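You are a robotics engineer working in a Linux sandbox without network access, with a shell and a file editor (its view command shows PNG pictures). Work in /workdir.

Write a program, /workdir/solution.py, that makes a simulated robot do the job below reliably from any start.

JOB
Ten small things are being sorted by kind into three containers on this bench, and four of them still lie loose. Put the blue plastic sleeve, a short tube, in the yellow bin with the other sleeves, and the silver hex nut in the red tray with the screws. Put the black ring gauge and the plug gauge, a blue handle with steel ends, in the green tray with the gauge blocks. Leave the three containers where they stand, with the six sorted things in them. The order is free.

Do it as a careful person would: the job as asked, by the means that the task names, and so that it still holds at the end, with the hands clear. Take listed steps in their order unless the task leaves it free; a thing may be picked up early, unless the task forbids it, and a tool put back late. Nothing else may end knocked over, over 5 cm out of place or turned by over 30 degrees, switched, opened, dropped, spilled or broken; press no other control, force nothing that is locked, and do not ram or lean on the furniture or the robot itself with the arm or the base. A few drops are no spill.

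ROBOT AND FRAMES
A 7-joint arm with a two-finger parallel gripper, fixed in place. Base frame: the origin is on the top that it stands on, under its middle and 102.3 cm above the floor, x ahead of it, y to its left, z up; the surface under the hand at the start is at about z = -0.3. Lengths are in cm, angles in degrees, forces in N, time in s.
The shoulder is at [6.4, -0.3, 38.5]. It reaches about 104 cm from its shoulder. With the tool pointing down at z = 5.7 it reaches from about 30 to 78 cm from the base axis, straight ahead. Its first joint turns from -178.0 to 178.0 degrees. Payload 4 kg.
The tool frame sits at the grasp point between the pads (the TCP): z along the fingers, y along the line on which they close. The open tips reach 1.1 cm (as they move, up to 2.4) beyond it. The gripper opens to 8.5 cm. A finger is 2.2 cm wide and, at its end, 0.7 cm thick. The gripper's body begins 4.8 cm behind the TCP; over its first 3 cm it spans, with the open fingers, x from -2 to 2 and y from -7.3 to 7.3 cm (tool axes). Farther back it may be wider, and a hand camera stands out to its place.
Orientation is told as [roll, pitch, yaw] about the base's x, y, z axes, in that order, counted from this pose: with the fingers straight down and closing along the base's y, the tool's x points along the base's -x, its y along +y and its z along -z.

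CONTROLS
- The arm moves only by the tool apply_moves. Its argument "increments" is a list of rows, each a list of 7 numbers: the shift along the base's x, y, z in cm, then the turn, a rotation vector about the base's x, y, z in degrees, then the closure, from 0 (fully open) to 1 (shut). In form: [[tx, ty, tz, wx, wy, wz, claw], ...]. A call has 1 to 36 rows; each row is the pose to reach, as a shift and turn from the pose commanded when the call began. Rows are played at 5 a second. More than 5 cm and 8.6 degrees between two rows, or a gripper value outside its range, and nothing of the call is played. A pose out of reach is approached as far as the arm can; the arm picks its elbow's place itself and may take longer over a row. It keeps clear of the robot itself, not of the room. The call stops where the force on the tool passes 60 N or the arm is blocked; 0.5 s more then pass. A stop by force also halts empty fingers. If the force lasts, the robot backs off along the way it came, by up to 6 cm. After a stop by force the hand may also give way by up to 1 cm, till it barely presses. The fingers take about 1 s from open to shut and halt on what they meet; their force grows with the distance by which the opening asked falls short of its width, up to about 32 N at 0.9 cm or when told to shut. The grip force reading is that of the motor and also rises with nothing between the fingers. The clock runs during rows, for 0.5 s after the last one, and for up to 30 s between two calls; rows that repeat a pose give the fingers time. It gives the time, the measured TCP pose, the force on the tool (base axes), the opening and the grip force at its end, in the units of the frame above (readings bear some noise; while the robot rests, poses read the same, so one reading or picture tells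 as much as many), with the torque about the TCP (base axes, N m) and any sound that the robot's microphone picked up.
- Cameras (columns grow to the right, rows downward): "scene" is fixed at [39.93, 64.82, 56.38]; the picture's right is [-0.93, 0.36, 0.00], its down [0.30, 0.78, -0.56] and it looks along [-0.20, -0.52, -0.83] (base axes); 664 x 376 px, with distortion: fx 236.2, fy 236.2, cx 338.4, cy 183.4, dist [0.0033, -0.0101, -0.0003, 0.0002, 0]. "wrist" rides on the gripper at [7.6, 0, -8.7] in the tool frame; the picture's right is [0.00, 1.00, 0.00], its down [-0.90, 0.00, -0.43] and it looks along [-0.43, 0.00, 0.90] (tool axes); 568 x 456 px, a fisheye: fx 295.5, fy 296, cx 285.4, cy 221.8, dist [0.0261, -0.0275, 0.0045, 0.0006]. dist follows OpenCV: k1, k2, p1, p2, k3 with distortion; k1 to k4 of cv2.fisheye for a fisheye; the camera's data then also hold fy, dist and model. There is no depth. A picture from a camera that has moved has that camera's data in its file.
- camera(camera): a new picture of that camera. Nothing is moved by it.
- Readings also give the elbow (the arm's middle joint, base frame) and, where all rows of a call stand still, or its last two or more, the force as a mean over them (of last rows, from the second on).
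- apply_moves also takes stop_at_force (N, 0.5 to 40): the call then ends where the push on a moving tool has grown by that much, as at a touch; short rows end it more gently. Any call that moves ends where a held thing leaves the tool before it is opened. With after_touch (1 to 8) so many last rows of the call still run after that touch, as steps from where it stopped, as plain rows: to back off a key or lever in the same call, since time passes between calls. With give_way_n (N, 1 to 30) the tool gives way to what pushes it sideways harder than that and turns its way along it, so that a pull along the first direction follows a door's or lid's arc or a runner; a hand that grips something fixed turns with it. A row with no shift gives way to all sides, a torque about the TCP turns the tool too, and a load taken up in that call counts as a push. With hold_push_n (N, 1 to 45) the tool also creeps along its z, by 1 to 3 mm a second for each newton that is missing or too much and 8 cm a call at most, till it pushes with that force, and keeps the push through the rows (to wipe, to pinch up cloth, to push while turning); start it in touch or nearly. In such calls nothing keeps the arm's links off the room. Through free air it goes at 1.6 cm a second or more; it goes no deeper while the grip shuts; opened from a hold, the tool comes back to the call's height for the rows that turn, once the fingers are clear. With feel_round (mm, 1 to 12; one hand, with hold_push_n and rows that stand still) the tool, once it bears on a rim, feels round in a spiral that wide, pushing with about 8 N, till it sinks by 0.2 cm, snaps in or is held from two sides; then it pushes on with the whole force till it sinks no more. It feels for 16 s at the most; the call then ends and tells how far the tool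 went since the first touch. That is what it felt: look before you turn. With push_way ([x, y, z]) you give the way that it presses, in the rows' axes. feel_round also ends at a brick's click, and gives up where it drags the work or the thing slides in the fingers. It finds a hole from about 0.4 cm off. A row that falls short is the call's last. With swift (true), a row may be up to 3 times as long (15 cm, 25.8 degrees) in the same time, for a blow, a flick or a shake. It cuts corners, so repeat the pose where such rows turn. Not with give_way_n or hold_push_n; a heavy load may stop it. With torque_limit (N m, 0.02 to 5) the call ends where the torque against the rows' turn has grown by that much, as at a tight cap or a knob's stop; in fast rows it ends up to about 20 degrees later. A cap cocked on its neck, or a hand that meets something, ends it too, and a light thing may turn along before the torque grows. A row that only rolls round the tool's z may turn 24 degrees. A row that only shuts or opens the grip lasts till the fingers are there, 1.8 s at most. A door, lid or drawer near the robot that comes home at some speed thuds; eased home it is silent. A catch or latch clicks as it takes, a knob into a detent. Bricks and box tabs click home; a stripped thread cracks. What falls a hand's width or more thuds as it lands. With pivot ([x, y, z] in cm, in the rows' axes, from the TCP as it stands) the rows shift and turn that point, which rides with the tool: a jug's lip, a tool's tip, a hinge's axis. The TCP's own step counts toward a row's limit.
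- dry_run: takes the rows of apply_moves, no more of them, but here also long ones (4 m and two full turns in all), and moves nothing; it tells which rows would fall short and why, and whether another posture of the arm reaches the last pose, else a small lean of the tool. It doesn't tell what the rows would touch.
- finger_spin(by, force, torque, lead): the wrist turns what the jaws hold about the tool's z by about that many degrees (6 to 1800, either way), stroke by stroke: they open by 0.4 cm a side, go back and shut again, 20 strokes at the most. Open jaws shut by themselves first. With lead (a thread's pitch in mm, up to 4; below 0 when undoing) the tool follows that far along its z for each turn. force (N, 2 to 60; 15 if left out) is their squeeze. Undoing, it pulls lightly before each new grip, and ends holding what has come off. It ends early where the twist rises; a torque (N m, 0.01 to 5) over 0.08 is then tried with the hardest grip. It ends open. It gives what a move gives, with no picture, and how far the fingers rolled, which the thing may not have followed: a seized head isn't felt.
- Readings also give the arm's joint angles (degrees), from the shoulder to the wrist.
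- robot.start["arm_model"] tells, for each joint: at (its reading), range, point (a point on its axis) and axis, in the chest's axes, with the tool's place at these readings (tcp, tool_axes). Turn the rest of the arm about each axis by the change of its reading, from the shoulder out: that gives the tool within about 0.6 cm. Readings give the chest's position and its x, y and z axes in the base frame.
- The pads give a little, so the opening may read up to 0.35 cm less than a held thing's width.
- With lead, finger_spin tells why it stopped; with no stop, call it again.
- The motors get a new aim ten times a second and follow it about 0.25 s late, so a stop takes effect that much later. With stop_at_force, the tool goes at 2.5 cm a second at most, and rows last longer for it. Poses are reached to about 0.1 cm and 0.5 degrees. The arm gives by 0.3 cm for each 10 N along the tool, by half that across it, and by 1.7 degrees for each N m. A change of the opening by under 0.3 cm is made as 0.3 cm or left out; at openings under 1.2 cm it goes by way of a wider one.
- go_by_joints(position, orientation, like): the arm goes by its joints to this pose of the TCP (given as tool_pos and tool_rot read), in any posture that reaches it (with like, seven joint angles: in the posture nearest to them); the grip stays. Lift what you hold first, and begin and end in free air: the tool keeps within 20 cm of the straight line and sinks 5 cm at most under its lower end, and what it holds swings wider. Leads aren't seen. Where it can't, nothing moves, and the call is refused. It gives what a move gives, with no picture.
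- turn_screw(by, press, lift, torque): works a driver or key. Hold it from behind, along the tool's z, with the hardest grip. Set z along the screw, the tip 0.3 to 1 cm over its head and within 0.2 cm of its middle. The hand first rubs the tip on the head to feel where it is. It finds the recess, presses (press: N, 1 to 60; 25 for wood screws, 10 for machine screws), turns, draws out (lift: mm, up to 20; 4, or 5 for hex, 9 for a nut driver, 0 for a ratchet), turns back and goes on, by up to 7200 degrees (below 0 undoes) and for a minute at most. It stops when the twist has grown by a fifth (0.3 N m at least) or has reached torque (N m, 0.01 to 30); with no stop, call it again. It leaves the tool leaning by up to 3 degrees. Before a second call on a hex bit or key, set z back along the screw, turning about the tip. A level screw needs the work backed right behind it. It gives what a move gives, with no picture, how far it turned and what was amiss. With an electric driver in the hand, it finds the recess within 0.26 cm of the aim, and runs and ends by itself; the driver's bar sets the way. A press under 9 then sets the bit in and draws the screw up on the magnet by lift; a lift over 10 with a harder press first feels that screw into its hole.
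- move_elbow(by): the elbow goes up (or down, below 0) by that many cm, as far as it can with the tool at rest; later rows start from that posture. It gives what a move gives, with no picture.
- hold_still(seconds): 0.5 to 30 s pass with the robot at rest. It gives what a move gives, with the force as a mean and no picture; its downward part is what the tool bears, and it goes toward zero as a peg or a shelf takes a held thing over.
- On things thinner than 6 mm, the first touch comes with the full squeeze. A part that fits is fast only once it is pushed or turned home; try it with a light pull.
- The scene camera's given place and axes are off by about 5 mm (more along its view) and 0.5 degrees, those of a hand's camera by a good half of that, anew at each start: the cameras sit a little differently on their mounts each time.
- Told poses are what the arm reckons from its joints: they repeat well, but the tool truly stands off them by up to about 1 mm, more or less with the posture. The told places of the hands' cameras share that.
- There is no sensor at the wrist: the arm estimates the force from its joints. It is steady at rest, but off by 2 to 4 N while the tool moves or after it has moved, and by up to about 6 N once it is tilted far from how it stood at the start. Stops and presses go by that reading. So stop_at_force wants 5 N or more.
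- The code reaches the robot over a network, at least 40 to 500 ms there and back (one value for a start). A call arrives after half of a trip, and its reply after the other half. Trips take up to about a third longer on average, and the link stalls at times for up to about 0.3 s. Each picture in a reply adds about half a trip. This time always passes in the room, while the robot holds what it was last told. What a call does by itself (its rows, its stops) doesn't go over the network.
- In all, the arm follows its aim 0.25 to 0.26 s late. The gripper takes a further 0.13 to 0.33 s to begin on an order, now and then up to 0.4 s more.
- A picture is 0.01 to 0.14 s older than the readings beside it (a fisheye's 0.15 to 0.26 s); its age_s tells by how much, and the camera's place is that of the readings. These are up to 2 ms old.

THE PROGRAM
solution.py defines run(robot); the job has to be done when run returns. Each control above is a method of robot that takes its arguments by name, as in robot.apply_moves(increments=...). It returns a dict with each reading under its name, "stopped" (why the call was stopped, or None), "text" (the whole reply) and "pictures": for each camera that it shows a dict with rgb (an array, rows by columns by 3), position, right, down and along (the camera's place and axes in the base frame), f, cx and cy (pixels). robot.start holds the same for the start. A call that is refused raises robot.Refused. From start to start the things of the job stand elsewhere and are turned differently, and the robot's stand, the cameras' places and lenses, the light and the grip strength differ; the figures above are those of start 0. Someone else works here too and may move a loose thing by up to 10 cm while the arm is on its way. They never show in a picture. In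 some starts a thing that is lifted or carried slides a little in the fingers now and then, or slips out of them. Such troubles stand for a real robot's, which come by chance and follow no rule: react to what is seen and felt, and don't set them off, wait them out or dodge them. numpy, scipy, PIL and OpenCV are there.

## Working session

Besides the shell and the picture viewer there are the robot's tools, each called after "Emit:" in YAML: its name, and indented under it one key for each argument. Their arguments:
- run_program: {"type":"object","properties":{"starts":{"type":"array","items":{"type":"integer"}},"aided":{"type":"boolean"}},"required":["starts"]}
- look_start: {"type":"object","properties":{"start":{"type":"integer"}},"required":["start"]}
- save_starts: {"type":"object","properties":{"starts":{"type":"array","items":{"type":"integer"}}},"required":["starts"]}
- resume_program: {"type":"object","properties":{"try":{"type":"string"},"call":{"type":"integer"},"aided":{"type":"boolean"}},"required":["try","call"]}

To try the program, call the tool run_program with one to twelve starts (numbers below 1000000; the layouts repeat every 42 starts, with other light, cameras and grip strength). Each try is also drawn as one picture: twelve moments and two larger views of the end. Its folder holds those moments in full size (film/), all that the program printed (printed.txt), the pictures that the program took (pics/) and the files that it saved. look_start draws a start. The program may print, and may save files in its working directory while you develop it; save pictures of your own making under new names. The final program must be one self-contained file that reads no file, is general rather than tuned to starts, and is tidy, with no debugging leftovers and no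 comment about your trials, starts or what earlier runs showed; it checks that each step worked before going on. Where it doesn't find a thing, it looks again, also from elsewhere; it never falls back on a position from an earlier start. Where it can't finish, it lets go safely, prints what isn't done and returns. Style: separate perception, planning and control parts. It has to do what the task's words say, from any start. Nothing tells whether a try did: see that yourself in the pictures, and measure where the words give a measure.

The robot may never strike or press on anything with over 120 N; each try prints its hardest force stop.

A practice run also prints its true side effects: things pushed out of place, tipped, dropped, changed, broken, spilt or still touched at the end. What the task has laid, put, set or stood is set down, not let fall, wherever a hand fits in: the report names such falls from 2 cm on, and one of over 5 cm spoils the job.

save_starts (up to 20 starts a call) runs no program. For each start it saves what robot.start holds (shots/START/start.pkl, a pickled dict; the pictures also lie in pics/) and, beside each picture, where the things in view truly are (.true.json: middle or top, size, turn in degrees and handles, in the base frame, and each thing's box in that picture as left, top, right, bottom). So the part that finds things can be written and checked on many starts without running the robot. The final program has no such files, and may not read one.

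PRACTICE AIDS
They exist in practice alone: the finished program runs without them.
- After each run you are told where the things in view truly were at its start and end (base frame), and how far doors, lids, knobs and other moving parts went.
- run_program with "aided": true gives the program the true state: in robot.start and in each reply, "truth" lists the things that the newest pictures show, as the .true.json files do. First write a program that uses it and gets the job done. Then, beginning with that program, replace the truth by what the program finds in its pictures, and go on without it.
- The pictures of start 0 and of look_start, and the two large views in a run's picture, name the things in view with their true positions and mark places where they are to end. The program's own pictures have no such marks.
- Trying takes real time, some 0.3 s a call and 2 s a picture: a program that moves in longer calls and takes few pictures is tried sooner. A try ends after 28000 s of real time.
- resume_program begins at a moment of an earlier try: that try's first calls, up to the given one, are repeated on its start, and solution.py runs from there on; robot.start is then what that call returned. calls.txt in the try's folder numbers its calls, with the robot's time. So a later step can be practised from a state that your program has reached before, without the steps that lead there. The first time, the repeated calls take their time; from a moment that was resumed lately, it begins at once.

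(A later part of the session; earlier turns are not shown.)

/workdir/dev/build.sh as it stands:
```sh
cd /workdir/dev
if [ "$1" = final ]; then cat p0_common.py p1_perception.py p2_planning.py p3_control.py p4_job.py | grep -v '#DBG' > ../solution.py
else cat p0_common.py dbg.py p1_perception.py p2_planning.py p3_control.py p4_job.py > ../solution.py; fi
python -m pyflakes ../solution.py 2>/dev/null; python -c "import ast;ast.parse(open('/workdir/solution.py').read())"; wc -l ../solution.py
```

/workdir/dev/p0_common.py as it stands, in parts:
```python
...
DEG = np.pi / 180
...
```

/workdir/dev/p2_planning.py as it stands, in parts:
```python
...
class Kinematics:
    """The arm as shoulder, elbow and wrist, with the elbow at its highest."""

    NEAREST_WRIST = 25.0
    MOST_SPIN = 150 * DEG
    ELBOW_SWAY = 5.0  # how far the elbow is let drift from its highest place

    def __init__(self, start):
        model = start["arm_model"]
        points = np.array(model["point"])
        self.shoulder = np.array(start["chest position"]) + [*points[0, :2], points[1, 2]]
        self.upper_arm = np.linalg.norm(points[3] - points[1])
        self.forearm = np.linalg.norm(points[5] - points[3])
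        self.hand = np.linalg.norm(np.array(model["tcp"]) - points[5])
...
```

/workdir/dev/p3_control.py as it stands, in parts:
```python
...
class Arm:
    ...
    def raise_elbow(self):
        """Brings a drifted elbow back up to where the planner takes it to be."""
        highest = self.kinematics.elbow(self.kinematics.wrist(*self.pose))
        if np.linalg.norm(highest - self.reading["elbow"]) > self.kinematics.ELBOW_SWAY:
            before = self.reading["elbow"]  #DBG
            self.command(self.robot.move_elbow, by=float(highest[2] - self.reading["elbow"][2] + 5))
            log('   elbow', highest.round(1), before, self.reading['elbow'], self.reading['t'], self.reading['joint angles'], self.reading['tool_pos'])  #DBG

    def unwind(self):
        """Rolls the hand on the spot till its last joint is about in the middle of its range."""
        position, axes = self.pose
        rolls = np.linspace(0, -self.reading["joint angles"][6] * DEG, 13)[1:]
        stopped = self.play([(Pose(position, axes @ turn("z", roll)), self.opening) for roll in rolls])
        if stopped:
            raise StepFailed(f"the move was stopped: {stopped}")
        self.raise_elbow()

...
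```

Emit:
run_program:
  starts: [0,6,24]
  aided: true

```text
start 0: the program ran to its end; ended at 22 s after 15 calls; force stops 0; side effects: none; picture: runs/007_start0/film.png
truly, at the start (base frame, cm): protective sleeve middle [15.7, 60.7, 2.3], turned -92.0 degrees; yellow parts bin top [38.4, 27.5, 0.1], turned 98.0 degrees; hex nut middle [28.9, 63.8, 0.4], turned -61.0 degrees; reject tray top [8.4, 28.7, 0.2], turned 88.0 degrees; ring gauge middle [48.3, 8.8, 0.7], turned -84.0 degrees; pass tray top [30.3, -0.2, 0.2], turned 88.0 degrees; plug gauge middle [48.1, -13.4, 0.6], turned -63.0 degrees; spray bottle trigger middle [49.5, 53.3, 22.2], turned to -0.0 degrees (shut 0.0, open 20.0); protective sleeve middle [31.5, 26.5, 2.7], turned 88.0 degrees; parts bin middle [38.4, 27.5, 3.9], turned 98.0 degrees; protective sleeve middle [45.4, 28.4, 2.7], turned 88.0 degrees; cap screw middle [12.6, 23.4, 1.2], turned 88.0 degrees; spray bottle middle [49.7, 57.0, 13.2], turned 88.0 degrees; reject tray middle [8.4, 28.7, 0.9], turned 88.0 degrees; cap screw middle [4.7, 23.4, 2.4], turned 88.0 degrees
truly, at the end (base frame, cm): protective sleeve middle [15.7, 60.7, 2.3], turned -92.0 degrees; yellow parts bin top [38.4, 27.5, 0.1], turned 98.0 degrees; hex nut middle [28.9, 63.8, 0.4], turned -61.0 degrees; reject tray top [8.4, 28.7, 0.2], turned 88.0 degrees; ring gauge middle [48.3, 8.8, 0.7], turned -84.0 degrees; pass tray top [30.3, -0.2, 0.2], turned 88.0 degrees; plug gauge middle [48.1, -13.4, 0.6], turned -63.0 degrees; spray bottle trigger middle [49.5, 53.3, 22.2], turned to -0.0 degrees (shut 0.0, open 20.0); protective sleeve middle [31.5, 26.5, 2.7], turned 88.0 degrees; parts bin middle [38.4, 27.5, 3.9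], turned 98.0 degrees; protective sleeve middle [45.4, 28.4, 2.7], turned 88.0 degrees; cap screw middle [12.6, 23.4, 1.2], turned 88.0 degrees; reject tray middle [8.4, 28.7, 0.9], turned 88.0 degrees; spray bottle middle [49.7, 57.0, 13.2], turned 88.0 degrees; cap screw middle [4.7, 23.4, 2.4], turned 88.0 degrees
truly, parts that move: spray bottle trigger turns from 0 (shut) to 20 (open) degrees: -0 at the start, -0 to -0 on the way, -0 at the end
Looking around: the arm fell short of its aim.
Looking around: the arm fell short of its aim.
Looking around: the arm fell short of its aim.
Looking around: the arm fell short of its aim.
Looking around: the arm fell short of its aim.
Looking around: the arm fell short of its aim.
Looking around: the arm fell short of its aim.
Looking around: the arm fell short of its aim.
Stopping: the arm fell short of its aim.
Not done: the sleeve isn't in the yellow bin.
Not done: the hex nut isn't in the red tray.
Not done: the plug gauge isn't in the green tray.
Not done: the ring gauge isn't in the green tray.

start 6: the program ran to its end; ended at 227 s after 122 calls; force stops 0; side effects: none; picture: runs/007_start6/film.png
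truly, at the start (base frame, cm): protective sleeve middle [19.9, 24.1, 2.3], turned 1.0 degrees; yellow parts bin top [35.4, 56.9, 0.0], turned -129.0 degrees; hex nut middle [40.5, 18.8, 0.4], turned 80.0 degrees; reject tray top [55.2, 34.4, 0.1], turned -139.0 degrees; ring gauge middle [20.2, 68.2, 0.6], turned 15.0 degrees; pass tray top [61.1, 70.2, 0.1], turned -139.0 degrees; plug gauge middle [40.7, 79.2, 0.6], turned 156.0 degrees; spray bottle trigger middle [9.1, 47.1, 22.1], turned to -0.0 degrees (shut 0.0, open 20.0); spray bottle middle [6.3, 44.7, 13.1], turned -139.0 degrees; protective sleeve middle [30.0, 61.3, 2.7], turned -139.0 degrees; parts bin middle [35.4, 56.9, 3.9], turned -129.0 degrees; oil can middle [-21.4, 30.8, 8.9], turned -109.0 degrees
truly, at the end (base frame, cm): protective sleeve middle [35.4, 57.1, 1.9], turned 101.0 degrees; yellow parts bin top [35.4, 57.0, 0.0], turned -129.0 degrees; hex nut middle [54.5, 34.0, 0.9], turned 100.0 degrees; reject tray top [55.2, 34.4, 0.1], turned -139.0 degrees; ring gauge middle [58.0, 65.0, 1.1], turned 66.0 degrees; pass tray top [61.1, 70.2, 0.1], turned -139.0 degrees; plug gauge middle [56.3, 70.6, 1.1], turned -154.0 degrees; reject tray middle [55.2, 34.4, 0.8], turned -139.0 degrees; cap screw middle [61.7, 35.4, 2.3], turned -139.0 degrees; cap screw middle [56.1, 41.1, 1.1], turned -139.0 degrees; protective sleeve middle [40.9, 52.6, 2.7], turned -139.0 degrees; parts bin middle [35.4, 57.0, 3.9], turned -129.0 degrees
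truly, parts that move: spray bottle trigger turns from 0 (shut) to 20 (open) degrees: -0 at the start, -0 to -0 on the way, -0 at the end
The sleeve: the move was stopped: stopped in row 8: the held thing left the tool; the commanded pose is now the measured one.
The ring gauge: it no longer lies where it was seen.

start 24: the program ran to its end; ended at 15 s after 14 calls; force stops 0; side effects: none; picture: runs/007_start24/film.png
truly, at the start (base frame, cm): protective sleeve middle [47.3, -32.1, 2.5], turned 33.0 degrees; yellow parts bin top [31.2, -30.3, 0.3], turned 12.0 degrees; hex nut middle [57.5, -8.3, 0.6], turned -62.0 degrees; reject tray top [30.3, -0.4, 0.4], turned 2.0 degrees; ring gauge middle [16.0, -44.7, 0.9], turned 10.0 degrees; pass tray top [3.0, -24.2, 0.4], turned 2.0 degrees; plug gauge middle [0.7, -45.2, 0.8], turned -30.0 degrees; reject tray middle [30.3, -0.4, 1.1], turned 2.0 degrees; cap screw middle [25.4, -4.9, 1.4], turned 2.0 degrees; cap screw middle [24.7, 3.0, 2.6], turned 2.0 degrees; spray bottle trigger middle [57.8, -39.6, 22.4], turned to -0.0 degrees (shut 0.0, open 20.0); protective sleeve middle [29.8, -23.5, 2.9], turned 2.0 degrees
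truly, at the end (base frame, cm): protective sleeve middle [47.3, -32.1, 2.5], turned 33.0 degrees; yellow parts bin top [31.2, -30.3, 0.3], turned 12.0 degrees; hex nut middle [57.5, -8.3, 0.6], turned -62.0 degrees; reject tray top [30.3, -0.4, 0.4], turned 2.0 degrees; ring gauge middle [16.0, -44.7, 0.9], turned 10.0 degrees; pass tray top [3.0, -24.2, 0.4], turned 2.0 degrees; plug gauge middle [0.7, -45.2, 0.8], turned -30.0 degrees; reject tray middle [30.3, -0.4, 1.1], turned 2.0 degrees; cap screw middle [25.4, -4.9, 1.4], turned 2.0 degrees; cap screw middle [24.7, 3.0, 2.6], turned 2.0 degrees; spray bottle trigger middle [57.8, -39.6, 22.4], turned to -0.0 degrees (shut 0.0, open 20.0); protective sleeve middle [29.8, -23.5, 2.9], turned 2.0 degrees
truly, parts that move: spray bottle trigger turns from 0 (shut) to 20 (open) degrees: -0 at the start, -0 to -0 on the way, -0 at the end
Looking around: the arm fell short of its aim.
Looking around: the arm fell short of its aim.
Looking around: the arm fell short of its aim.
Looking around: the arm fell short of its aim.
Looking around: the arm fell short of its aim.
Looking around: the arm fell short of its aim.
Looking around: the arm fell short of its aim.
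Stopping: the arm fell short of its aim.
Not done: the sleeve isn't in the yellow bin.
Not done: the hex nut isn't in the red tray.
Not done: the plug gauge isn't in the green tray.
Not done: the ring gauge isn't in the green tray.
```

```bash
cd /workdir; for s in 0 24; do grep -v "match\|saw" runs/007_start$s/dbg.txt | cut -c1-260 | head -9; done; grep -v "^   [msP]" runs/007_start6/dbg.txt | cut -c1-200
```

```text
   mv t=1.3 n=1 [28.0, 36.49, 38.05] err [0.   0.03 0.05] F [0.1, 0.4, -0.4] w 8.53/8.50 ff 0 [55, 18, -5, 90, 1, 72, 120]  
   mv t=5.2 n=12 [28.02, 36.45, 38.01] err [ 0.02 -0.04 -0.04] F [0.6, -0.2, -0.9] w 8.53/8.50 ff 0 [22, 69, -120, 90, 67, 118, 176]  
   elbow [12.4 10.6 78.7] [43.0, 13.09, 53.81] [42.89, 13.2, 53.91] 6.4 [21.8, 69.3, -119.5, 89.6, 67.2, 117.5, 175.4] [27.94, 36.41, 37.98]
   PIC 0 scene
   PIC 1 wrist
SURVEY [38.  27.4  0. ] 0.0
   mv t=11.3 n=19 [27.85, 36.36, 37.97] err [-5.02 13.35  3.1 ] F [0.8, -0.4, 0.2] w 8.53/8.50 ff 0 [22, 69, -120, 90, 67, 117, 175]  ['out of reach, approached as far as the arm can: row 1 (row 1: joint 6, 7 at its end (1 is at the shoulder); short by 0.4 cm 
SURVEY [49.2 56.7  8. ] 0.6108652381980153
   mv t=12.7 n=21 [27.83, 36.36, 37.83] err [-20.48  -0.04   2.32] F [1.4, 0.3, 0.0] w 8.53/8.50 ff 0 [22, 70, -120, 90, 67, 117, 176]  ['out of reach, approached as far as the arm can: row 1 (row 1: joint 6, 7 at its end (1 is at the shoulder); short by 0.5 c
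   mv t=1.0 n=1 [45.94, -2.71, 38.04] err [0.   0.01 0.04] F [-1.4, -0.8, -0.5] w 8.52/8.50 ff 0 [-53, 39, -86, 94, 39, 84, 144]  
   mv t=3.0 n=12 [45.8, -2.59, 37.93] err [-0.14  0.12 -0.11] F [-0.4, -0.3, 1.3] w 8.52/8.50 ff 0 [-42, 69, -121, 94, 64, 117, 175]  ['out of reach, approached as far as the arm can: row 6 (row 6: joint 6, 7 at its end (1 is at the shoulder); short by 0.2 cm 
   elbow [16.1 -0.6 79.3] [33.9, -27.5, 53.9] [33.91, -27.48, 54.0] 3.9 [-42.4, 69.1, -121.4, 94.2, 64.3, 117.4, 175.2] [45.8, -2.59, 37.96]
   PIC 0 scene
   PIC 1 wrist
SURVEY [30.5 -0.8  0. ] 0.0
   mv t=7.9 n=18 [45.41, -2.39, 37.81] err [15.71 -1.71  2.74] F [-0.1, -0.6, 0.9] w 8.52/8.50 ff 0 [-42, 69, -122, 95, 64, 117, 175]  ['out of reach, approached as far as the arm can: row 2 (row 2: joint 6, 7 at its end (1 is at the shoulder); short by 1.0 cm
SURVEY [ 48.6 -32.1   0. ] 0.0
   mv t=8.7 n=13 [45.41, -2.39, 37.8] err [ 2.23 25.41  3.41] F [-0.1, -0.1, 0.7] w 8.52/8.50 ff 0 [-42, 69, -122, 95, 64, 117, 176]  ['out of reach, approached as far as the arm can: row 1 (row 1: joint 6, 7 at its end (1 is at the shoulder); short by 0.7 cm 
   elbow [ 6.3 15.3 77.7] [12.4, 15.6, 76.99] [10.9, 15.49, 77.3] 5.5 [74.6, 23.0, -21.2, 84.2, 8.4, 74.5, 170.9] [6.7, 45.46, 37.99]
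SURVEY [20.  67.4  0. ] 0.0
SURVEY [35.4 57.3  0. ] 0.0
   elbow [15.9 19.3 74.5] [11.11, 22.1, 73.91] [11.49, 21.9, 73.98] 19.4 [77.4, 32.0, 24.9, 79.2, -17.2, 57.0, 12.8] [33.02, 52.83, 34.11]
SURVEY [54.8 34.8  0. ] 0.0
   elbow [20.7 10.4 76.5] [17.41, 15.6, 75.9] [17.61, 15.21, 76.0] 24.8 [54.5, 26.6, 28.9, 89.1, -17.6, 53.1, 14.5] [50.64, 31.82, 34.09]
SURVEY [61.1 70.6  0. ] 0.0
SCENE z -0.42 bottles (6.2 45.0 y40 12.2x6.4) (-22.5 26.9 y65 12.2x6.4) tall true [([6.3, 44.7, 13.1], -139.0, -0.4)]
SCENE yellow bin [35.4 57.2 -0.4] 141 (7.3 0.0 y-90 4.8x4.8) (-7.4 0.0 y-90 4.4x4.6)
SCENE red tray [55.3 34.7 -0.4] 41 (5.7 -3.6 y-90 2.8x3.0) (4.9 3.9 y85 5.0x2.9)
SCENE green tray [61.2 70.5 -0.4] 41 (8.1 -3.1 y0 4.2x3.0) (8.1 3.0 y0 4.2x1.6)
LOOK sleeve [19.8 24.  -0.4] True 0.79
ERR sleeve [-0.    0.12 -0.07] 0 False 0
PLAN sleeve [60.0, 10.0, 0.0, 0.0, 0.0, 6.2, 0.0]  place 0.78 [34.8 56.4 -0. ]
   again [1.] 0.94 [0.07 0.07 0.  ] 0
ERR sleeve [ 0.04  0.15 -0.07] 0 False 0
   elbow [22.2 27.  66.4] [16.2, 30.6, 65.51] [17.6, 29.73, 65.89] 62.3 [69.6, 49.0, 16.3, 107.3, -27.0, 36.4, -0.8] [25.14, 35.41, 7.32]
FAILED sleeve the move was stopped: stopped in row 8: the held thing left the tool; the commanded pose is now the measured one
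LOOK sleeve [29.7 45.2 -0.4] True 0.0
LOOK sleeve [25.7 48.8 -0.4] True 0.84
ERR sleeve [-0.02  0.09 -0.02] 89 True 90
PLAN sleeve [90.0, 0.0, 0.0, -10.0, 0.0, 8.2, 0.3]  place 2.57 [35.4 57.2 -0. ]
   again [1.] 0.89 [ 0.   -0.07  0.  ] 0
ERR sleeve [-0.01  0.06 -0.02] 89 True 90
SETDOWN [-0.07  0.09  0.08]
LOOK sleeve [35.4 57.2 -0. ] True 0.0
ERR sleeve [ 0.12  0.13 -0.02] 88 True 90
LOOK hex nut [40.3 19.  -0.4] True 0.74
ERR hex nut [ 0.05  0.04 -0.07] 0 False 0
PLAN hex nut [0.0, 0.0, 0.0, 0.0, 0.0, 5.4, 0.0]  place 0.02 [54.5 34.   0.1]
   again [1.] 0.85 [0.08 0.   0.  ] 0
ERR hex nut [ 0.09  0.02 -0.07] 0 False 0
SETDOWN [0.02 0.05 0.02]
LOOK hex nut [54.5 34.   0.1] True 0.0
ERR hex nut [ 0.02  0.05 -0.07] 0 False 0
LOOK plug gauge [41.3 79.1 -0.4] True 0.73
ERR plug gauge [-0.05  0.11 -0.07] 0 True 0
PLAN plug gauge [180.0, -25.0, 20.0, 21.0, 0.0, 4.9, 3.4]  place 2.36 [57.  70.8  0.1]
   elbow [18.7 38.8 48.8] [13.3, 40.5, 47.39] [15.0, 39.89, 48.31] 140.7 [78.1, 76.2, 22.4, 39.0, -6.1, 41.8, -63.7] [39.44, 75.56, 9.15]
   again [1.] 0.93 [ 0.15 -0.25  0.  ] -1
ERR plug gauge [ 0.02 -0.13 -0.07] 0 True 0
SETDOWN [-0.03  0.07  0.27]
LOOK plug gauge [57.  70.8  0.1] True 0.0
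ERR plug gauge [ 0.02  0.09 -0.07] 0 True 0
LOOK ring gauge [20.3 68.3 -0.4] True 0.74
   elbow [16.1 33.7 61.6] [21.88, 32.1, 60.6] [20.81, 32.39, 60.91] 171.5 [66.4, 58.0, -15.1, 63.3, 6.9, 52.1, -0.3] [21.32, 64.66, 15.08]
ERR ring gauge [-0.01  0.19 -0.02] 0 False 0
PLAN ring gauge [350.0, -25.0, 0.0, 0.0, 0.0, 8.3, 0.9]  place 2.68 [58.  65.1  0.1]
   again [1.] 0.05 [-1.    0.33  0.  ] 0
FAILED ring gauge it no longer lies where it was seen
LOOK ring gauge [22.9 73.3 -0.4] True 0.7
ERR ring gauge [-0.05  0.15 -0.02] 0 False 0
PLAN ring gauge [30.0, -25.0, 0.0, 0.0, 0.0, 8.3, 0.3]  place 2.67 [58.  65.1  0.1]
   again [1.] 0.72 [ 0.25 -0.08  0.  ] 0
ERR ring gauge [ 0.12  0.02 -0.02] 0 False 0
SETDOWN [-0.03 -0.01  0.06]
LOOK ring gauge [58.  65.1  0.1] True 0.0
ERR ring gauge [-0.06  0.17 -0.02] 0 False 0
INSPECT []
END t 227.1 cpu 27 pics 26
```

```bash
cd /workdir/dev; python - <<'E'
s=open('p3_control.py').read()
s=s.replace('np.linspace(0, -self.reading["joint angles"][6] * DEG, 13)[1:]','np.linspace(0, self.reading["joint angles"][6] * DEG, 13)[1:]')
s=s.replace('> self.kinematics.ELBOW_SWAY:','> self.kinematics.ELBOW_SWAY + 1:')
open('p3_control.py','w').write(s)
s=open('p2_planning.py').read()
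s=s.replace('ELBOW_SWAY = 5.0','ELBOW_SWAY = 6.0')
open('p2_planning.py','w').write(s)
E
cat > sm.py <<'E'
import sys,glob,re,numpy as np
for d in sorted(glob.glob('/workdir/runs/'+sys.argv[1]+'*'),key=lambda d:int(d.split('start')[1])):
    L=open(d+'/dbg.txt').read().split('\n'); errs=[np.array(re.search(r'\[(.*?)\]',l).group(1).split(),float) for l in L if l.startswith('ERR')]
    J=np.array([eval(re.findall(r'\[[-\d, ]+\]',l)[0]) for l in L if l.startswith('   mv')])
    print(d.split('/')[-1],[l for l in L if l.startswith('END')],'maxerr',np.round(max([np.hypot(*e[:2]) for e in errs],default=0),2),'surv',sum(l.startswith('SURVEY') for l in L),'srch',sum(l.startswith('SEARCH') for l in L),'J',np.abs(J[2:,[2,4,6]]).max(0),'elb',sum('  elbow' in l for l in L))
    for l in L:
        if l.startswith('FAILED') or 'DRAG' in l or 'unflip' in l or 'hidden' in l or (len(sys.argv)>2 and l.startswith('SCENE z')): print('    ',l.replace('the move was stopped: stopped in','').replace('; the commanded pose is now the measured one','')[:230])
        elif l.startswith('   mv') and "['" in l and 'left the tool' not in l: print('    ',l[3:14],l[l.index("['"):][:150])
E
sh build.sh
```

```text
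1737 ../solution.py
```

Emit:
run_program:
  starts: [42,24,43,44,45,46,47,49]
  aided: true

```text
start 42: the program ran to its end; ended at 102 s after 37 calls; force stops 0; side effects: none; picture: runs/008_start42/film.png
truly, at the start (base frame, cm): protective sleeve middle [15.7, 60.7, 2.0], turned -92.0 degrees; yellow parts bin top [38.4, 27.5, -0.3], turned 98.0 degrees; hex nut middle [28.9, 63.8, 0.1], turned -61.0 degrees; reject tray top [8.4, 28.7, -0.2], turned 88.0 degrees; ring gauge middle [48.3, 8.8, 0.3], turned -84.0 degrees; pass tray top [30.3, -0.2, -0.2], turned 88.0 degrees; plug gauge middle [48.1, -13.4, 0.3], turned -63.0 degrees; protective sleeve middle [45.4, 28.4, 2.4], turned 88.0 degrees; parts bin middle [38.4, 27.5, 3.6], turned 98.0 degrees; protective sleeve middle [31.5, 26.5, 2.4], turned 88.0 degrees; spray bottle trigger middle [49.5, 53.3, 21.9], turned to -0.0 degrees (shut 0.0, open 20.0); pass tray middle [30.3, -0.2, 0.5], turned 88.0 degrees; gauge block middle [32.9, -8.3, 0.3], turned 88.0 degrees; spray bottle middle [49.7, 57.0, 12.8], turned 88.0 degrees
truly, at the end (base frame, cm): protective sleeve middle [15.7, 60.7, 2.0], turned -92.0 degrees; yellow parts bin top [38.4, 27.5, -0.3], turned 98.0 degrees; hex nut middle [28.9, 63.8, 0.1], turned -61.0 degrees; reject tray top [8.4, 28.7, -0.2], turned 88.0 degrees; ring gauge middle [48.3, 8.8, 0.3], turned -84.0 degrees; pass tray top [30.3, -0.2, -0.2], turned 88.0 degrees; plug gauge middle [48.1, -13.4, 0.3], turned -63.0 degrees
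truly, parts that move: spray bottle trigger turns from 0 (shut) to 20 (open) degrees: -0 at the start, -0 to -0 on the way, -0 at the end
Looking around: there is no clear way for the hand.
Stopping: not found: the yellow bin and the green tray.
Not done: the sleeve isn't in the yellow bin.
Not done: the hex nut isn't in the red tray.
Not done: the plug gauge isn't in the green tray.
Not done: the ring gauge isn't in the green tray.

start 24: the program ran to its end; ended at 182 s after 97 calls; force stops 0; side effects: none; picture: runs/008_start24/film.png
truly, at the start (base frame, cm): protective sleeve middle [47.3, -32.1, 2.5], turned 33.0 degrees; yellow parts bin top [31.2, -30.3, 0.3], turned 12.0 degrees; hex nut middle [57.5, -8.3, 0.6], turned -62.0 degrees; reject tray top [30.3, -0.4, 0.4], turned 2.0 degrees; ring gauge middle [16.0, -44.7, 0.9], turned 10.0 degrees; pass tray top [3.0, -24.2, 0.4], turned 2.0 degrees; plug gauge middle [0.7, -45.2, 0.8], turned -30.0 degrees; reject tray middle [30.3, -0.4, 1.1], turned 2.0 degrees; cap screw middle [25.4, -4.9, 1.4], turned 2.0 degrees; cap screw middle [24.7, 3.0, 2.6], turned 2.0 degrees; spray bottle trigger middle [57.8, -39.6, 22.4], turned to -0.0 degrees (shut 0.0, open 20.0); protective sleeve middle [29.8, -23.5, 2.9], turned 2.0 degrees
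truly, at the end (base frame, cm): protective sleeve middle [31.5, -30.2, 2.9], turned -107.0 degrees; yellow parts bin top [31.2, -30.3, 0.3], turned 12.0 degrees; hex nut middle [32.2, -1.1, 1.1], turned -62.0 degrees; reject tray top [30.3, -0.4, 0.4], turned 2.0 degrees; ring gauge middle [2.3, -26.5, 1.4], turned -30.0 degrees; pass tray top [3.0, -24.2, 0.4], turned 2.0 degrees; plug gauge middle [8.4, -24.5, 1.3], turned -50.0 degrees; cap screw middle [24.7, 3.0, 2.6], turned 2.0 degrees; cap screw middle [25.4, -4.9, 1.4], turned 2.0 degrees; reject tray middle [30.3, -0.4, 1.1], turned 2.0 degrees; protective sleeve middle [29.8, -23.5, 2.9], turned 2.0 degrees; parts bin middle [31.2, -30.3, 4.1], turned 12.0 degrees
truly, parts that move: spray bottle trigger turns from 0 (shut) to 20 (open) degrees: -0 at the start, -0 to -0 on the way, -0 at the end

start 43: the program ran to its end; ended at 137 s after 44 calls; force stops 0; side effects: none; picture: runs/008_start43/film.png
truly, at the start (base frame, cm): protective sleeve middle [43.2, -14.1, 1.7], turned -135.0 degrees; yellow parts bin top [27.2, -33.1, -0.5], turned 5.0 degrees; hex nut middle [66.9, -13.5, -0.2], turned -126.0 degrees; reject tray top [30.0, -3.2, -0.4], turned -5.0 degrees; ring gauge middle [9.4, -51.7, 0.1], turned -36.0 degrees; pass tray top [0.0, -23.5, -0.4], turned -5.0 degrees; plug gauge middle [-1.0, -40.2, 0.0], turned 80.0 degrees; spray bottle trigger middle [52.4, -45.6, 21.6], turned to -0.0 degrees (shut 0.0, open 20.0); protective sleeve middle [27.7, -40.1, 2.1], turned -5.0 degrees; parts bin middle [27.2, -33.1, 3.3], turned 5.0 degrees; protective sleeve middle [26.6, -26.1, 2.1], turned -5.0 degrees; spray bottle middle [56.0, -45.9, 12.6], turned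 -5.0 degrees; cap screw middle [24.5, -7.1, 0.6], turned -5.0 degrees; pass tray middle [0.0, -23.5, 0.3], turned -5.0 degrees
truly, at the end (base frame, cm): protective sleeve middle [43.2, -14.1, 1.7], turned -135.0 degrees; yellow parts bin top [27.2, -33.1, -0.5], turned 5.0 degrees; hex nut middle [66.9, -13.5, -0.2], turned -126.0 degrees; reject tray top [30.0, -3.2, -0.4], turned -5.0 degrees; ring gauge middle [9.4, -51.7, 0.1], turned -36.0 degrees; pass tray top [0.0, -23.5, -0.4], turned -5.0 degrees; plug gauge middle [-1.0, -40.2, 0.0], turned 80.0 degrees
truly, parts that move: spray bottle trigger turns from 0 (shut) to 20 (open) degrees: -0 at the start, -0 to -0 on the way, -0 at the end
Stopping: not found: the yellow bin and the red tray and the green tray.
Not done: the sleeve isn't in the yellow bin.
Not done: the hex nut isn't in the red tray.
Not done: the plug gauge isn't in the green tray.
Not done: the ring gauge isn't in the green tray.

start 44: the program crashed; ended at 52 s after 22 calls; force stops 0; side effects: none; picture: runs/008_start44/film.png
truly, at the start (base frame, cm): protective sleeve middle [38.1, -14.5, 2.2], turned -97.0 degrees; yellow parts bin top [51.0, -22.6, 0.0], turned 145.0 degrees; hex nut middle [15.0, -22.0, 0.3], turned 29.0 degrees; reject tray top [29.6, -43.7, 0.1], turned 135.0 degrees; ring gauge middle [68.4, -25.4, 0.6], turned -50.0 degrees; pass tray top [65.7, -47.4, 0.1], turned 135.0 degrees; plug gauge middle [82.7, -42.9, 0.5], turned -173.0 degrees; protective sleeve middle [46.9, -28.3, 2.6], turned 135.0 degrees; parts bin middle [51.0, -22.6, 3.8], turned 145.0 degrees; spray bottle trigger middle [39.5, 3.2, 22.1], turned to -0.0 degrees (shut 0.0, open 20.0); protective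 sleeve middle [55.0, -16.9, 2.6], turned 135.0 degrees; cap screw middle [36.3, -44.2, 1.1], turned 135.0 degrees; reject tray middle [29.6, -43.7, 0.8], turned 135.0 degrees; spray bottle middle [36.9, 5.8, 13.1], turned 135.0 degrees; cap screw middle [31.0, -50.1, 2.3], turned 135.0 degrees; pass tray middle [65.7, -47.4, 0.8], turned 135.0 degrees
truly, at the end (base frame, cm): protective sleeve middle [38.1, -14.5, 2.2], turned -97.0 degrees; yellow parts bin top [49.8, -20.5, 0.0], turned 155.0 degrees; hex nut middle [15.0, -22.0, 0.3], turned 29.0 degrees; reject tray top [29.6, -43.7, 0.1], turned 135.0 degrees; ring gauge middle [68.4, -25.4, 0.6], turned -50.0 degrees; pass tray top [65.8, -47.5, 0.1], turned 135.0 degrees; plug gauge middle [82.7, -42.9, 0.5], turned -173.0 degrees; spray bottle trigger middle [39.5, 3.2, 22.1], turned to -0.0 degrees (shut 0.0, open 20.0); spray bottle middle [36.9, 5.8, 13.1], turned 135.0 degrees; parts bin middle [49.8, -20.5, 3.8], turned 155.0 degrees; protective sleeve middle [46.8, -26.9, 2.6], turned 144.0 degrees; protective sleeve middle [53.1, -14.5, 2.6], turned 143.0 degrees; reject tray middle [29.6, -43.7, 0.8], turned 135.0 degrees; cap screw middle [36.3, -44.2, 1.1], turned 135.0 degrees; cap screw middle [31.0, -50.1, 2.3], turned 135.0 degrees
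truly, parts that move: spray bottle trigger turns from 0 (shut) to 20 (open) degrees: -0 at the start, -0 to -0 on the way, -0 at the end
Traceback (most recent call last):
  File "solution.py", line 1730, in run
    job.run()
    ~~~~~~~^^
  File "solution.py", line 1525, in run
    self.sort(name)
    ~~~~~~~~~^^^^^^
  File "solution.py", line 1624, in sort
    if self.scene.is_sorted(part):
       ~~~~~~~~~~~~~~~~~~~~^^^^^^
  File "solution.py", line 773, in is_sorted
    return np.all(self.containers[part.kind.home].depth_inside(spheres[:, :3]) > spheres[:, 3] - 0.6)
                  ~~~~~~~~~~~~~~~^^^^^^^^^^^^^^^^
KeyError: 'yellow bin'

start 45: the program crashed; ended at 42 s after 20 calls; force stops 0; side effects: none; picture: runs/008_start45/film.png
truly, at the start (base frame, cm): protective sleeve middle [42.0, 40.1, 2.6], turned 153.0 degrees; yellow parts bin top [53.1, 10.9, 0.4], turned 60.0 degrees; hex nut middle [34.8, 49.5, 0.7], turned -38.0 degrees; reject tray top [30.0, 30.0, 0.5], turned 50.0 degrees; ring gauge middle [52.0, -11.3, 1.0], turned 137.0 degrees; pass tray top [29.8, -6.2, 0.5], turned 50.0 degrees; plug gauge middle [41.8, -26.0, 0.9], turned 53.0 degrees; cap screw middle [23.8, 28.0, 2.7], turned 50.0 degrees; reject tray middle [30.0, 30.0, 1.2], turned 50.0 degrees; cap screw middle [30.1, 23.3, 1.4], turned 50.0 degrees
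truly, at the end (base frame, cm): protective sleeve middle [42.0, 40.1, 2.6], turned 153.0 degrees; yellow parts bin top [53.1, 10.9, 0.4], turned 60.0 degrees; hex nut middle [34.8, 49.6, 0.7], turned -38.0 degrees; reject tray top [30.0, 30.0, 0.5], turned 50.0 degrees; ring gauge middle [52.0, -11.3, 1.0], turned 137.0 degrees; pass tray top [29.8, -6.2, 0.5], turned 50.0 degrees; plug gauge middle [41.8, -26.0, 0.9], turned 53.0 degrees; reject tray middle [30.0, 30.0, 1.2], turned 50.0 degrees; cap screw middle [30.1, 23.3, 1.4], turned 50.0 degrees; cap screw middle [23.8, 28.0, 2.7], turned 50.0 degrees; protective sleeve middle [47.0, 14.4, 3.0], turned 50.0 degrees; parts bin middle [53.1, 10.9, 4.2], turned 60.0 degrees; protective sleeve middle [59.2, 7.4, 3.0], turned 50.0 degrees; spray bottle trigger middle [77.6, 24.9, 22.5], turned to -0.0 degrees (shut 0.0, open 20.0); spray bottle middle [79.9, 27.7, 13.4], turned 50.0 degrees
truly, parts that move: spray bottle trigger turns from 0 (shut) to 20 (open) degrees: -0 at the start, -0 to -0 on the way, -0 at the end
Traceback (most recent call last):
  File "solution.py", line 1730, in run
    job.run()
    ~~~~~~~^^
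  File "solution.py", line 1525, in run
    self.sort(name)
    ~~~~~~~~~^^^^^^
  File "solution.py", line 1624, in sort
    if self.scene.is_sorted(part):
       ~~~~~~~~~~~~~~~~~~~~^^^^^^
  File "solution.py", line 773, in is_sorted
    return np.all(self.containers[part.kind.home].depth_inside(spheres[:, :3]) > spheres[:, 3] - 0.6)
                  ~~~~~~~~~~~~~~~^^^^^^^^^^^^^^^^
KeyError: 'yellow bin'

start 46: the program ran to its end; ended at 303 s after 135 calls; force stops 0; side effects: none; picture: runs/008_start46/film.png
truly, at the start (base frame, cm): protective sleeve middle [15.3, -7.7, 2.4], turned -127.0 degrees; yellow parts bin top [50.8, -24.8, 0.1], turned 150.0 degrees; hex nut middle [3.4, -18.1, 0.5], turned 98.0 degrees; reject tray top [31.4, -47.7, 0.2], turned 140.0 degrees; ring gauge middle [91.0, -36.6, 0.7], turned 139.0 degrees; pass tray top [67.7, -48.3, 0.2], turned 140.0 degrees; plug gauge middle [87.4, -25.2, 0.7], turned 119.0 degrees; spray bottle trigger middle [37.2, -0.2, 22.2], turned to -0.0 degrees (shut 0.0, open 20.0); protective sleeve middle [54.4, -18.8, 2.8], turned 140.0 degrees; parts bin middle [50.8, -24.8, 4.0], turned 150.0 degrees; spray bottle middle [34.5, 2.2, 13.2], turned 140.0 degrees; protective sleeve middle [47.3, -30.9, 2.8], turned 140.0 degrees
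truly, at the end (base frame, cm): protective sleeve middle [52.2, -26.8, 2.8], turned 67.0 degrees; yellow parts bin top [50.8, -24.8, 0.1], turned 150.0 degrees; hex nut middle [30.8, -46.8, 1.0], turned -90.0 degrees; reject tray top [31.4, -47.7, 0.2], turned 140.0 degrees; ring gauge middle [68.0, -49.5, 1.2], turned 89.0 degrees; pass tray top [67.7, -48.3, 0.2], turned 140.0 degrees; plug gauge middle [62.8, -44.4, 1.2], turned -161.0 degrees; reject tray middle [31.4, -47.7, 0.9], turned 140.0 degrees; cap screw middle [38.1, -47.6, 1.2], turned 140.0 degrees; cap screw middle [33.4, -53.9, 2.4], turned 140.0 degrees; protective sleeve middle [47.3, -30.9, 2.8], turned 140.0 degrees; parts bin middle [50.8, -24.8, 4.0], turned 150.0 degrees; spray bottle trigger middle [37.2, -0.2, 22.2], turned to -0.0 degrees (shut 0.0, open 20.0)
truly, parts that move: spray bottle trigger turns from 0 (shut) to 20 (open) degrees: -0 at the start, -0 to -0 on the way, -0 at the end
The hex nut: it no longer lies where it was seen.

start 47: the program ran to its end; ended at 199 s after 103 calls; force stops 0; side effects: none; picture: runs/008_start47/film.png
truly, at the start (base frame, cm): protective sleeve middle [31.8, 6.7, 2.3], turned 107.0 degrees; yellow parts bin top [52.4, -20.3, 0.0], turned 142.0 degrees; hex nut middle [27.4, -9.4, 0.4], turned -27.0 degrees; reject tray top [30.2, -40.5, 0.1], turned 132.0 degrees; ring gauge middle [68.7, -27.6, 0.6], turned -89.0 degrees; pass tray top [66.0, -45.8, 0.1], turned 132.0 degrees; plug gauge middle [79.6, -30.1, 0.6], turned -162.0 degrees; spray bottle trigger middle [42.0, 5.9, 22.1], turned to -0.0 degrees (shut 0.0, open 20.0); spray bottle middle [39.6, 8.6, 13.1], turned 132.0 degrees; protective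 sleeve middle [56.7, -14.8, 2.7], turned 132.0 degrees; parts bin middle [52.4, -20.3, 3.9], turned 142.0 degrees; protective sleeve middle [48.1, -25.9, 2.7], turned 132.0 degrees
truly, at the end (base frame, cm): protective sleeve middle [50.3, -19.9, 2.7], turned 149.0 degrees; yellow parts bin top [52.4, -20.3, 0.0], turned 142.0 degrees; hex nut middle [29.0, -38.9, 0.9], turned -47.0 degrees; reject tray top [30.2, -40.5, 0.1], turned 132.0 degrees; ring gauge middle [68.3, -45.2, 1.1], turned -99.0 degrees; pass tray top [66.0, -45.8, 0.1], turned 132.0 degrees; plug gauge middle [63.2, -41.4, 1.1], turned 78.0 degrees; reject tray middle [30.2, -40.5, 0.8], turned 132.0 degrees; cap screw middle [31.3, -46.9, 2.3], turned 132.0 degrees; cap screw middle [36.8, -41.3, 1.1], turned 132.0 degrees; protective sleeve middle [48.1, -25.9, 2.7], turned 132.0 degrees; parts bin middle [52.4, -20.3, 3.9], turned 142.0 degrees
truly, parts that move: spray bottle trigger turns from 0 (shut) to 20 (open) degrees: -0 at the start, -0 to -0 on the way, -0 at the end

start 49: the program ran to its end; ended at 198 s after 104 calls; force stops 0; side effects: none; picture: runs/008_start49/film.png
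truly, at the start (base frame, cm): protective sleeve middle [45.4, -7.5, 2.1], turned 74.0 degrees; yellow parts bin top [59.8, -27.6, -0.2], turned 140.0 degrees; hex nut middle [30.5, -7.7, 0.2], turned 128.0 degrees; reject tray top [36.7, -46.8, -0.1], turned 130.0 degrees; ring gauge middle [82.0, -33.0, 0.4], turned 65.0 degrees; pass tray top [72.3, -53.7, -0.1], turned 130.0 degrees; plug gauge middle [85.5, -44.2, 0.4], turned -171.0 degrees; spray bottle trigger middle [50.6, -1.0, 22.0], turned to -0.0 degrees (shut 0.0, open 20.0); protective sleeve middle [55.3, -33.0, 2.5], turned 130.0 degrees; parts bin middle [59.8, -27.6, 3.7], turned 140.0 degrees; protective sleeve middle [64.3, -22.3, 2.5], turned 130.0 degrees; spray bottle middle [48.3, 1.9, 12.9], turned 130.0 degrees; cap screw middle [43.3, -47.9, 0.9], turned 130.0 degrees; reject tray middle [36.7, -46.8, 0.6], turned 130.0 degrees
truly, at the end (base frame, cm): protective sleeve middle [59.3, -27.1, 2.5], turned 174.0 degrees; yellow parts bin top [59.8, -27.6, -0.2], turned 140.0 degrees; hex nut middle [35.5, -45.3, 0.7], turned 68.0 degrees; reject tray top [36.7, -46.8, -0.1], turned 130.0 degrees; ring gauge middle [67.5, -51.3, 0.9], turned 80.0 degrees; pass tray top [72.3, -53.7, -0.1], turned 130.0 degrees; plug gauge middle [74.0, -49.2, 0.9], turned 117.0 degrees; reject tray middle [36.7, -46.8, 0.6], turned 130.0 degrees; cap screw middle [37.5, -53.3, 2.1], turned 130.0 degrees; cap screw middle [43.3, -47.9, 0.9], turned 130.0 degrees; protective sleeve middle [55.3, -33.0, 2.5], turned 130.0 degrees; parts bin middle [59.8, -27.6, 3.7], turned 140.0 degrees
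truly, parts that move: spray bottle trigger turns from 0 (shut) to 20 (open) degrees: -0 at the start, -0 to -0 on the way, -0 at the end
The plug gauge: the move was stopped: stopped in row 12: the held thing left the tool; the commanded pose is now the measured one.
```

```bash
cd /workdir/dev; python sm.py 008 1
```

```text
008_start24 ['END t 182.1 cpu 27 pics 23'] maxerr 0.22 surv 6 srch 0 J [28 54 67] elb 1
     SCENE z -0.15 bottles (-69.4 25.4 y-45 12.2x6.4) (62.0 -39.2 y2 12.2x6.4) tall true [([61.4, -39.5, 13.4], 2.0, -0.1)]
008_start42 ['END t 101.8 cpu 34 pics 17'] maxerr 0 surv 16 srch 0 J [113  31  94] elb 2
008_start43 ['END t 136.6 cpu 36 pics 18'] maxerr 0 surv 16 srch 0 J [79 26 99] elb 5
008_start44 [] maxerr 0.81 surv 5 srch 0 J [24 19 33] elb 0
     SCENE z 1.94 bottles tall (64.2 -47.8 y45 13.6x20.0) (49.9 -26.0 y76 16.6x16.3) (38.2 6.4 y30 7.7x12.4) true [([36.9, 5.8, 13.1], 135.0, -0.4)]
008_start45 [] maxerr 0.09 surv 4 srch 0 J [50 21 20] elb 0
     SCENE z 1.37 bottles (79.2 28.4 y46 12.2x6.4) tall (32.4 -8.4 y76 21.4x11.7) (50.3 12.1 y66 13.8x18.1) true []
008_start46 ['END t 302.3 cpu 32 pics 26'] maxerr 0.17 surv 7 srch 0 J [ 44 138 157] elb 14
     SCENE z -0.34 bottles (34.5 2.5 y-38 12.2x6.4) tall true [([34.5, 2.2, 13.2], 140.0, -0.3)]
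        unflip [-33.2, 29.9, 7.2, 80.3, -12.3, 14.9, 9.9]
     FAILED hex nut it no longer lies where it was seen
008_start47 ['END t 198.5 cpu 27 pics 22'] maxerr 0.23 surv 5 srch 0 J [ 56 103 132] elb 5
     SCENE z -0.4 bottles (40.0 9.3 y-48 12.2x6.4) tall (11.5 30.5 y56 8.3x7.7) true [([39.6, 8.6, 13.1], 132.0, -0.4)]
008_start49 ['END t 198.3 cpu 34 pics 26'] maxerr 0.14 surv 8 srch 0 J [49 56 66] elb 2
     SCENE z -0.61 bottles (18.3 27.8 y-26 12.2x6.4) (48.2 1.7 y-48 12.2x6.4) tall true [([48.3, 1.9, 12.9], 130.0, -0.6)]
     FAILED plug gauge  row 12: the held thing left the tool
```

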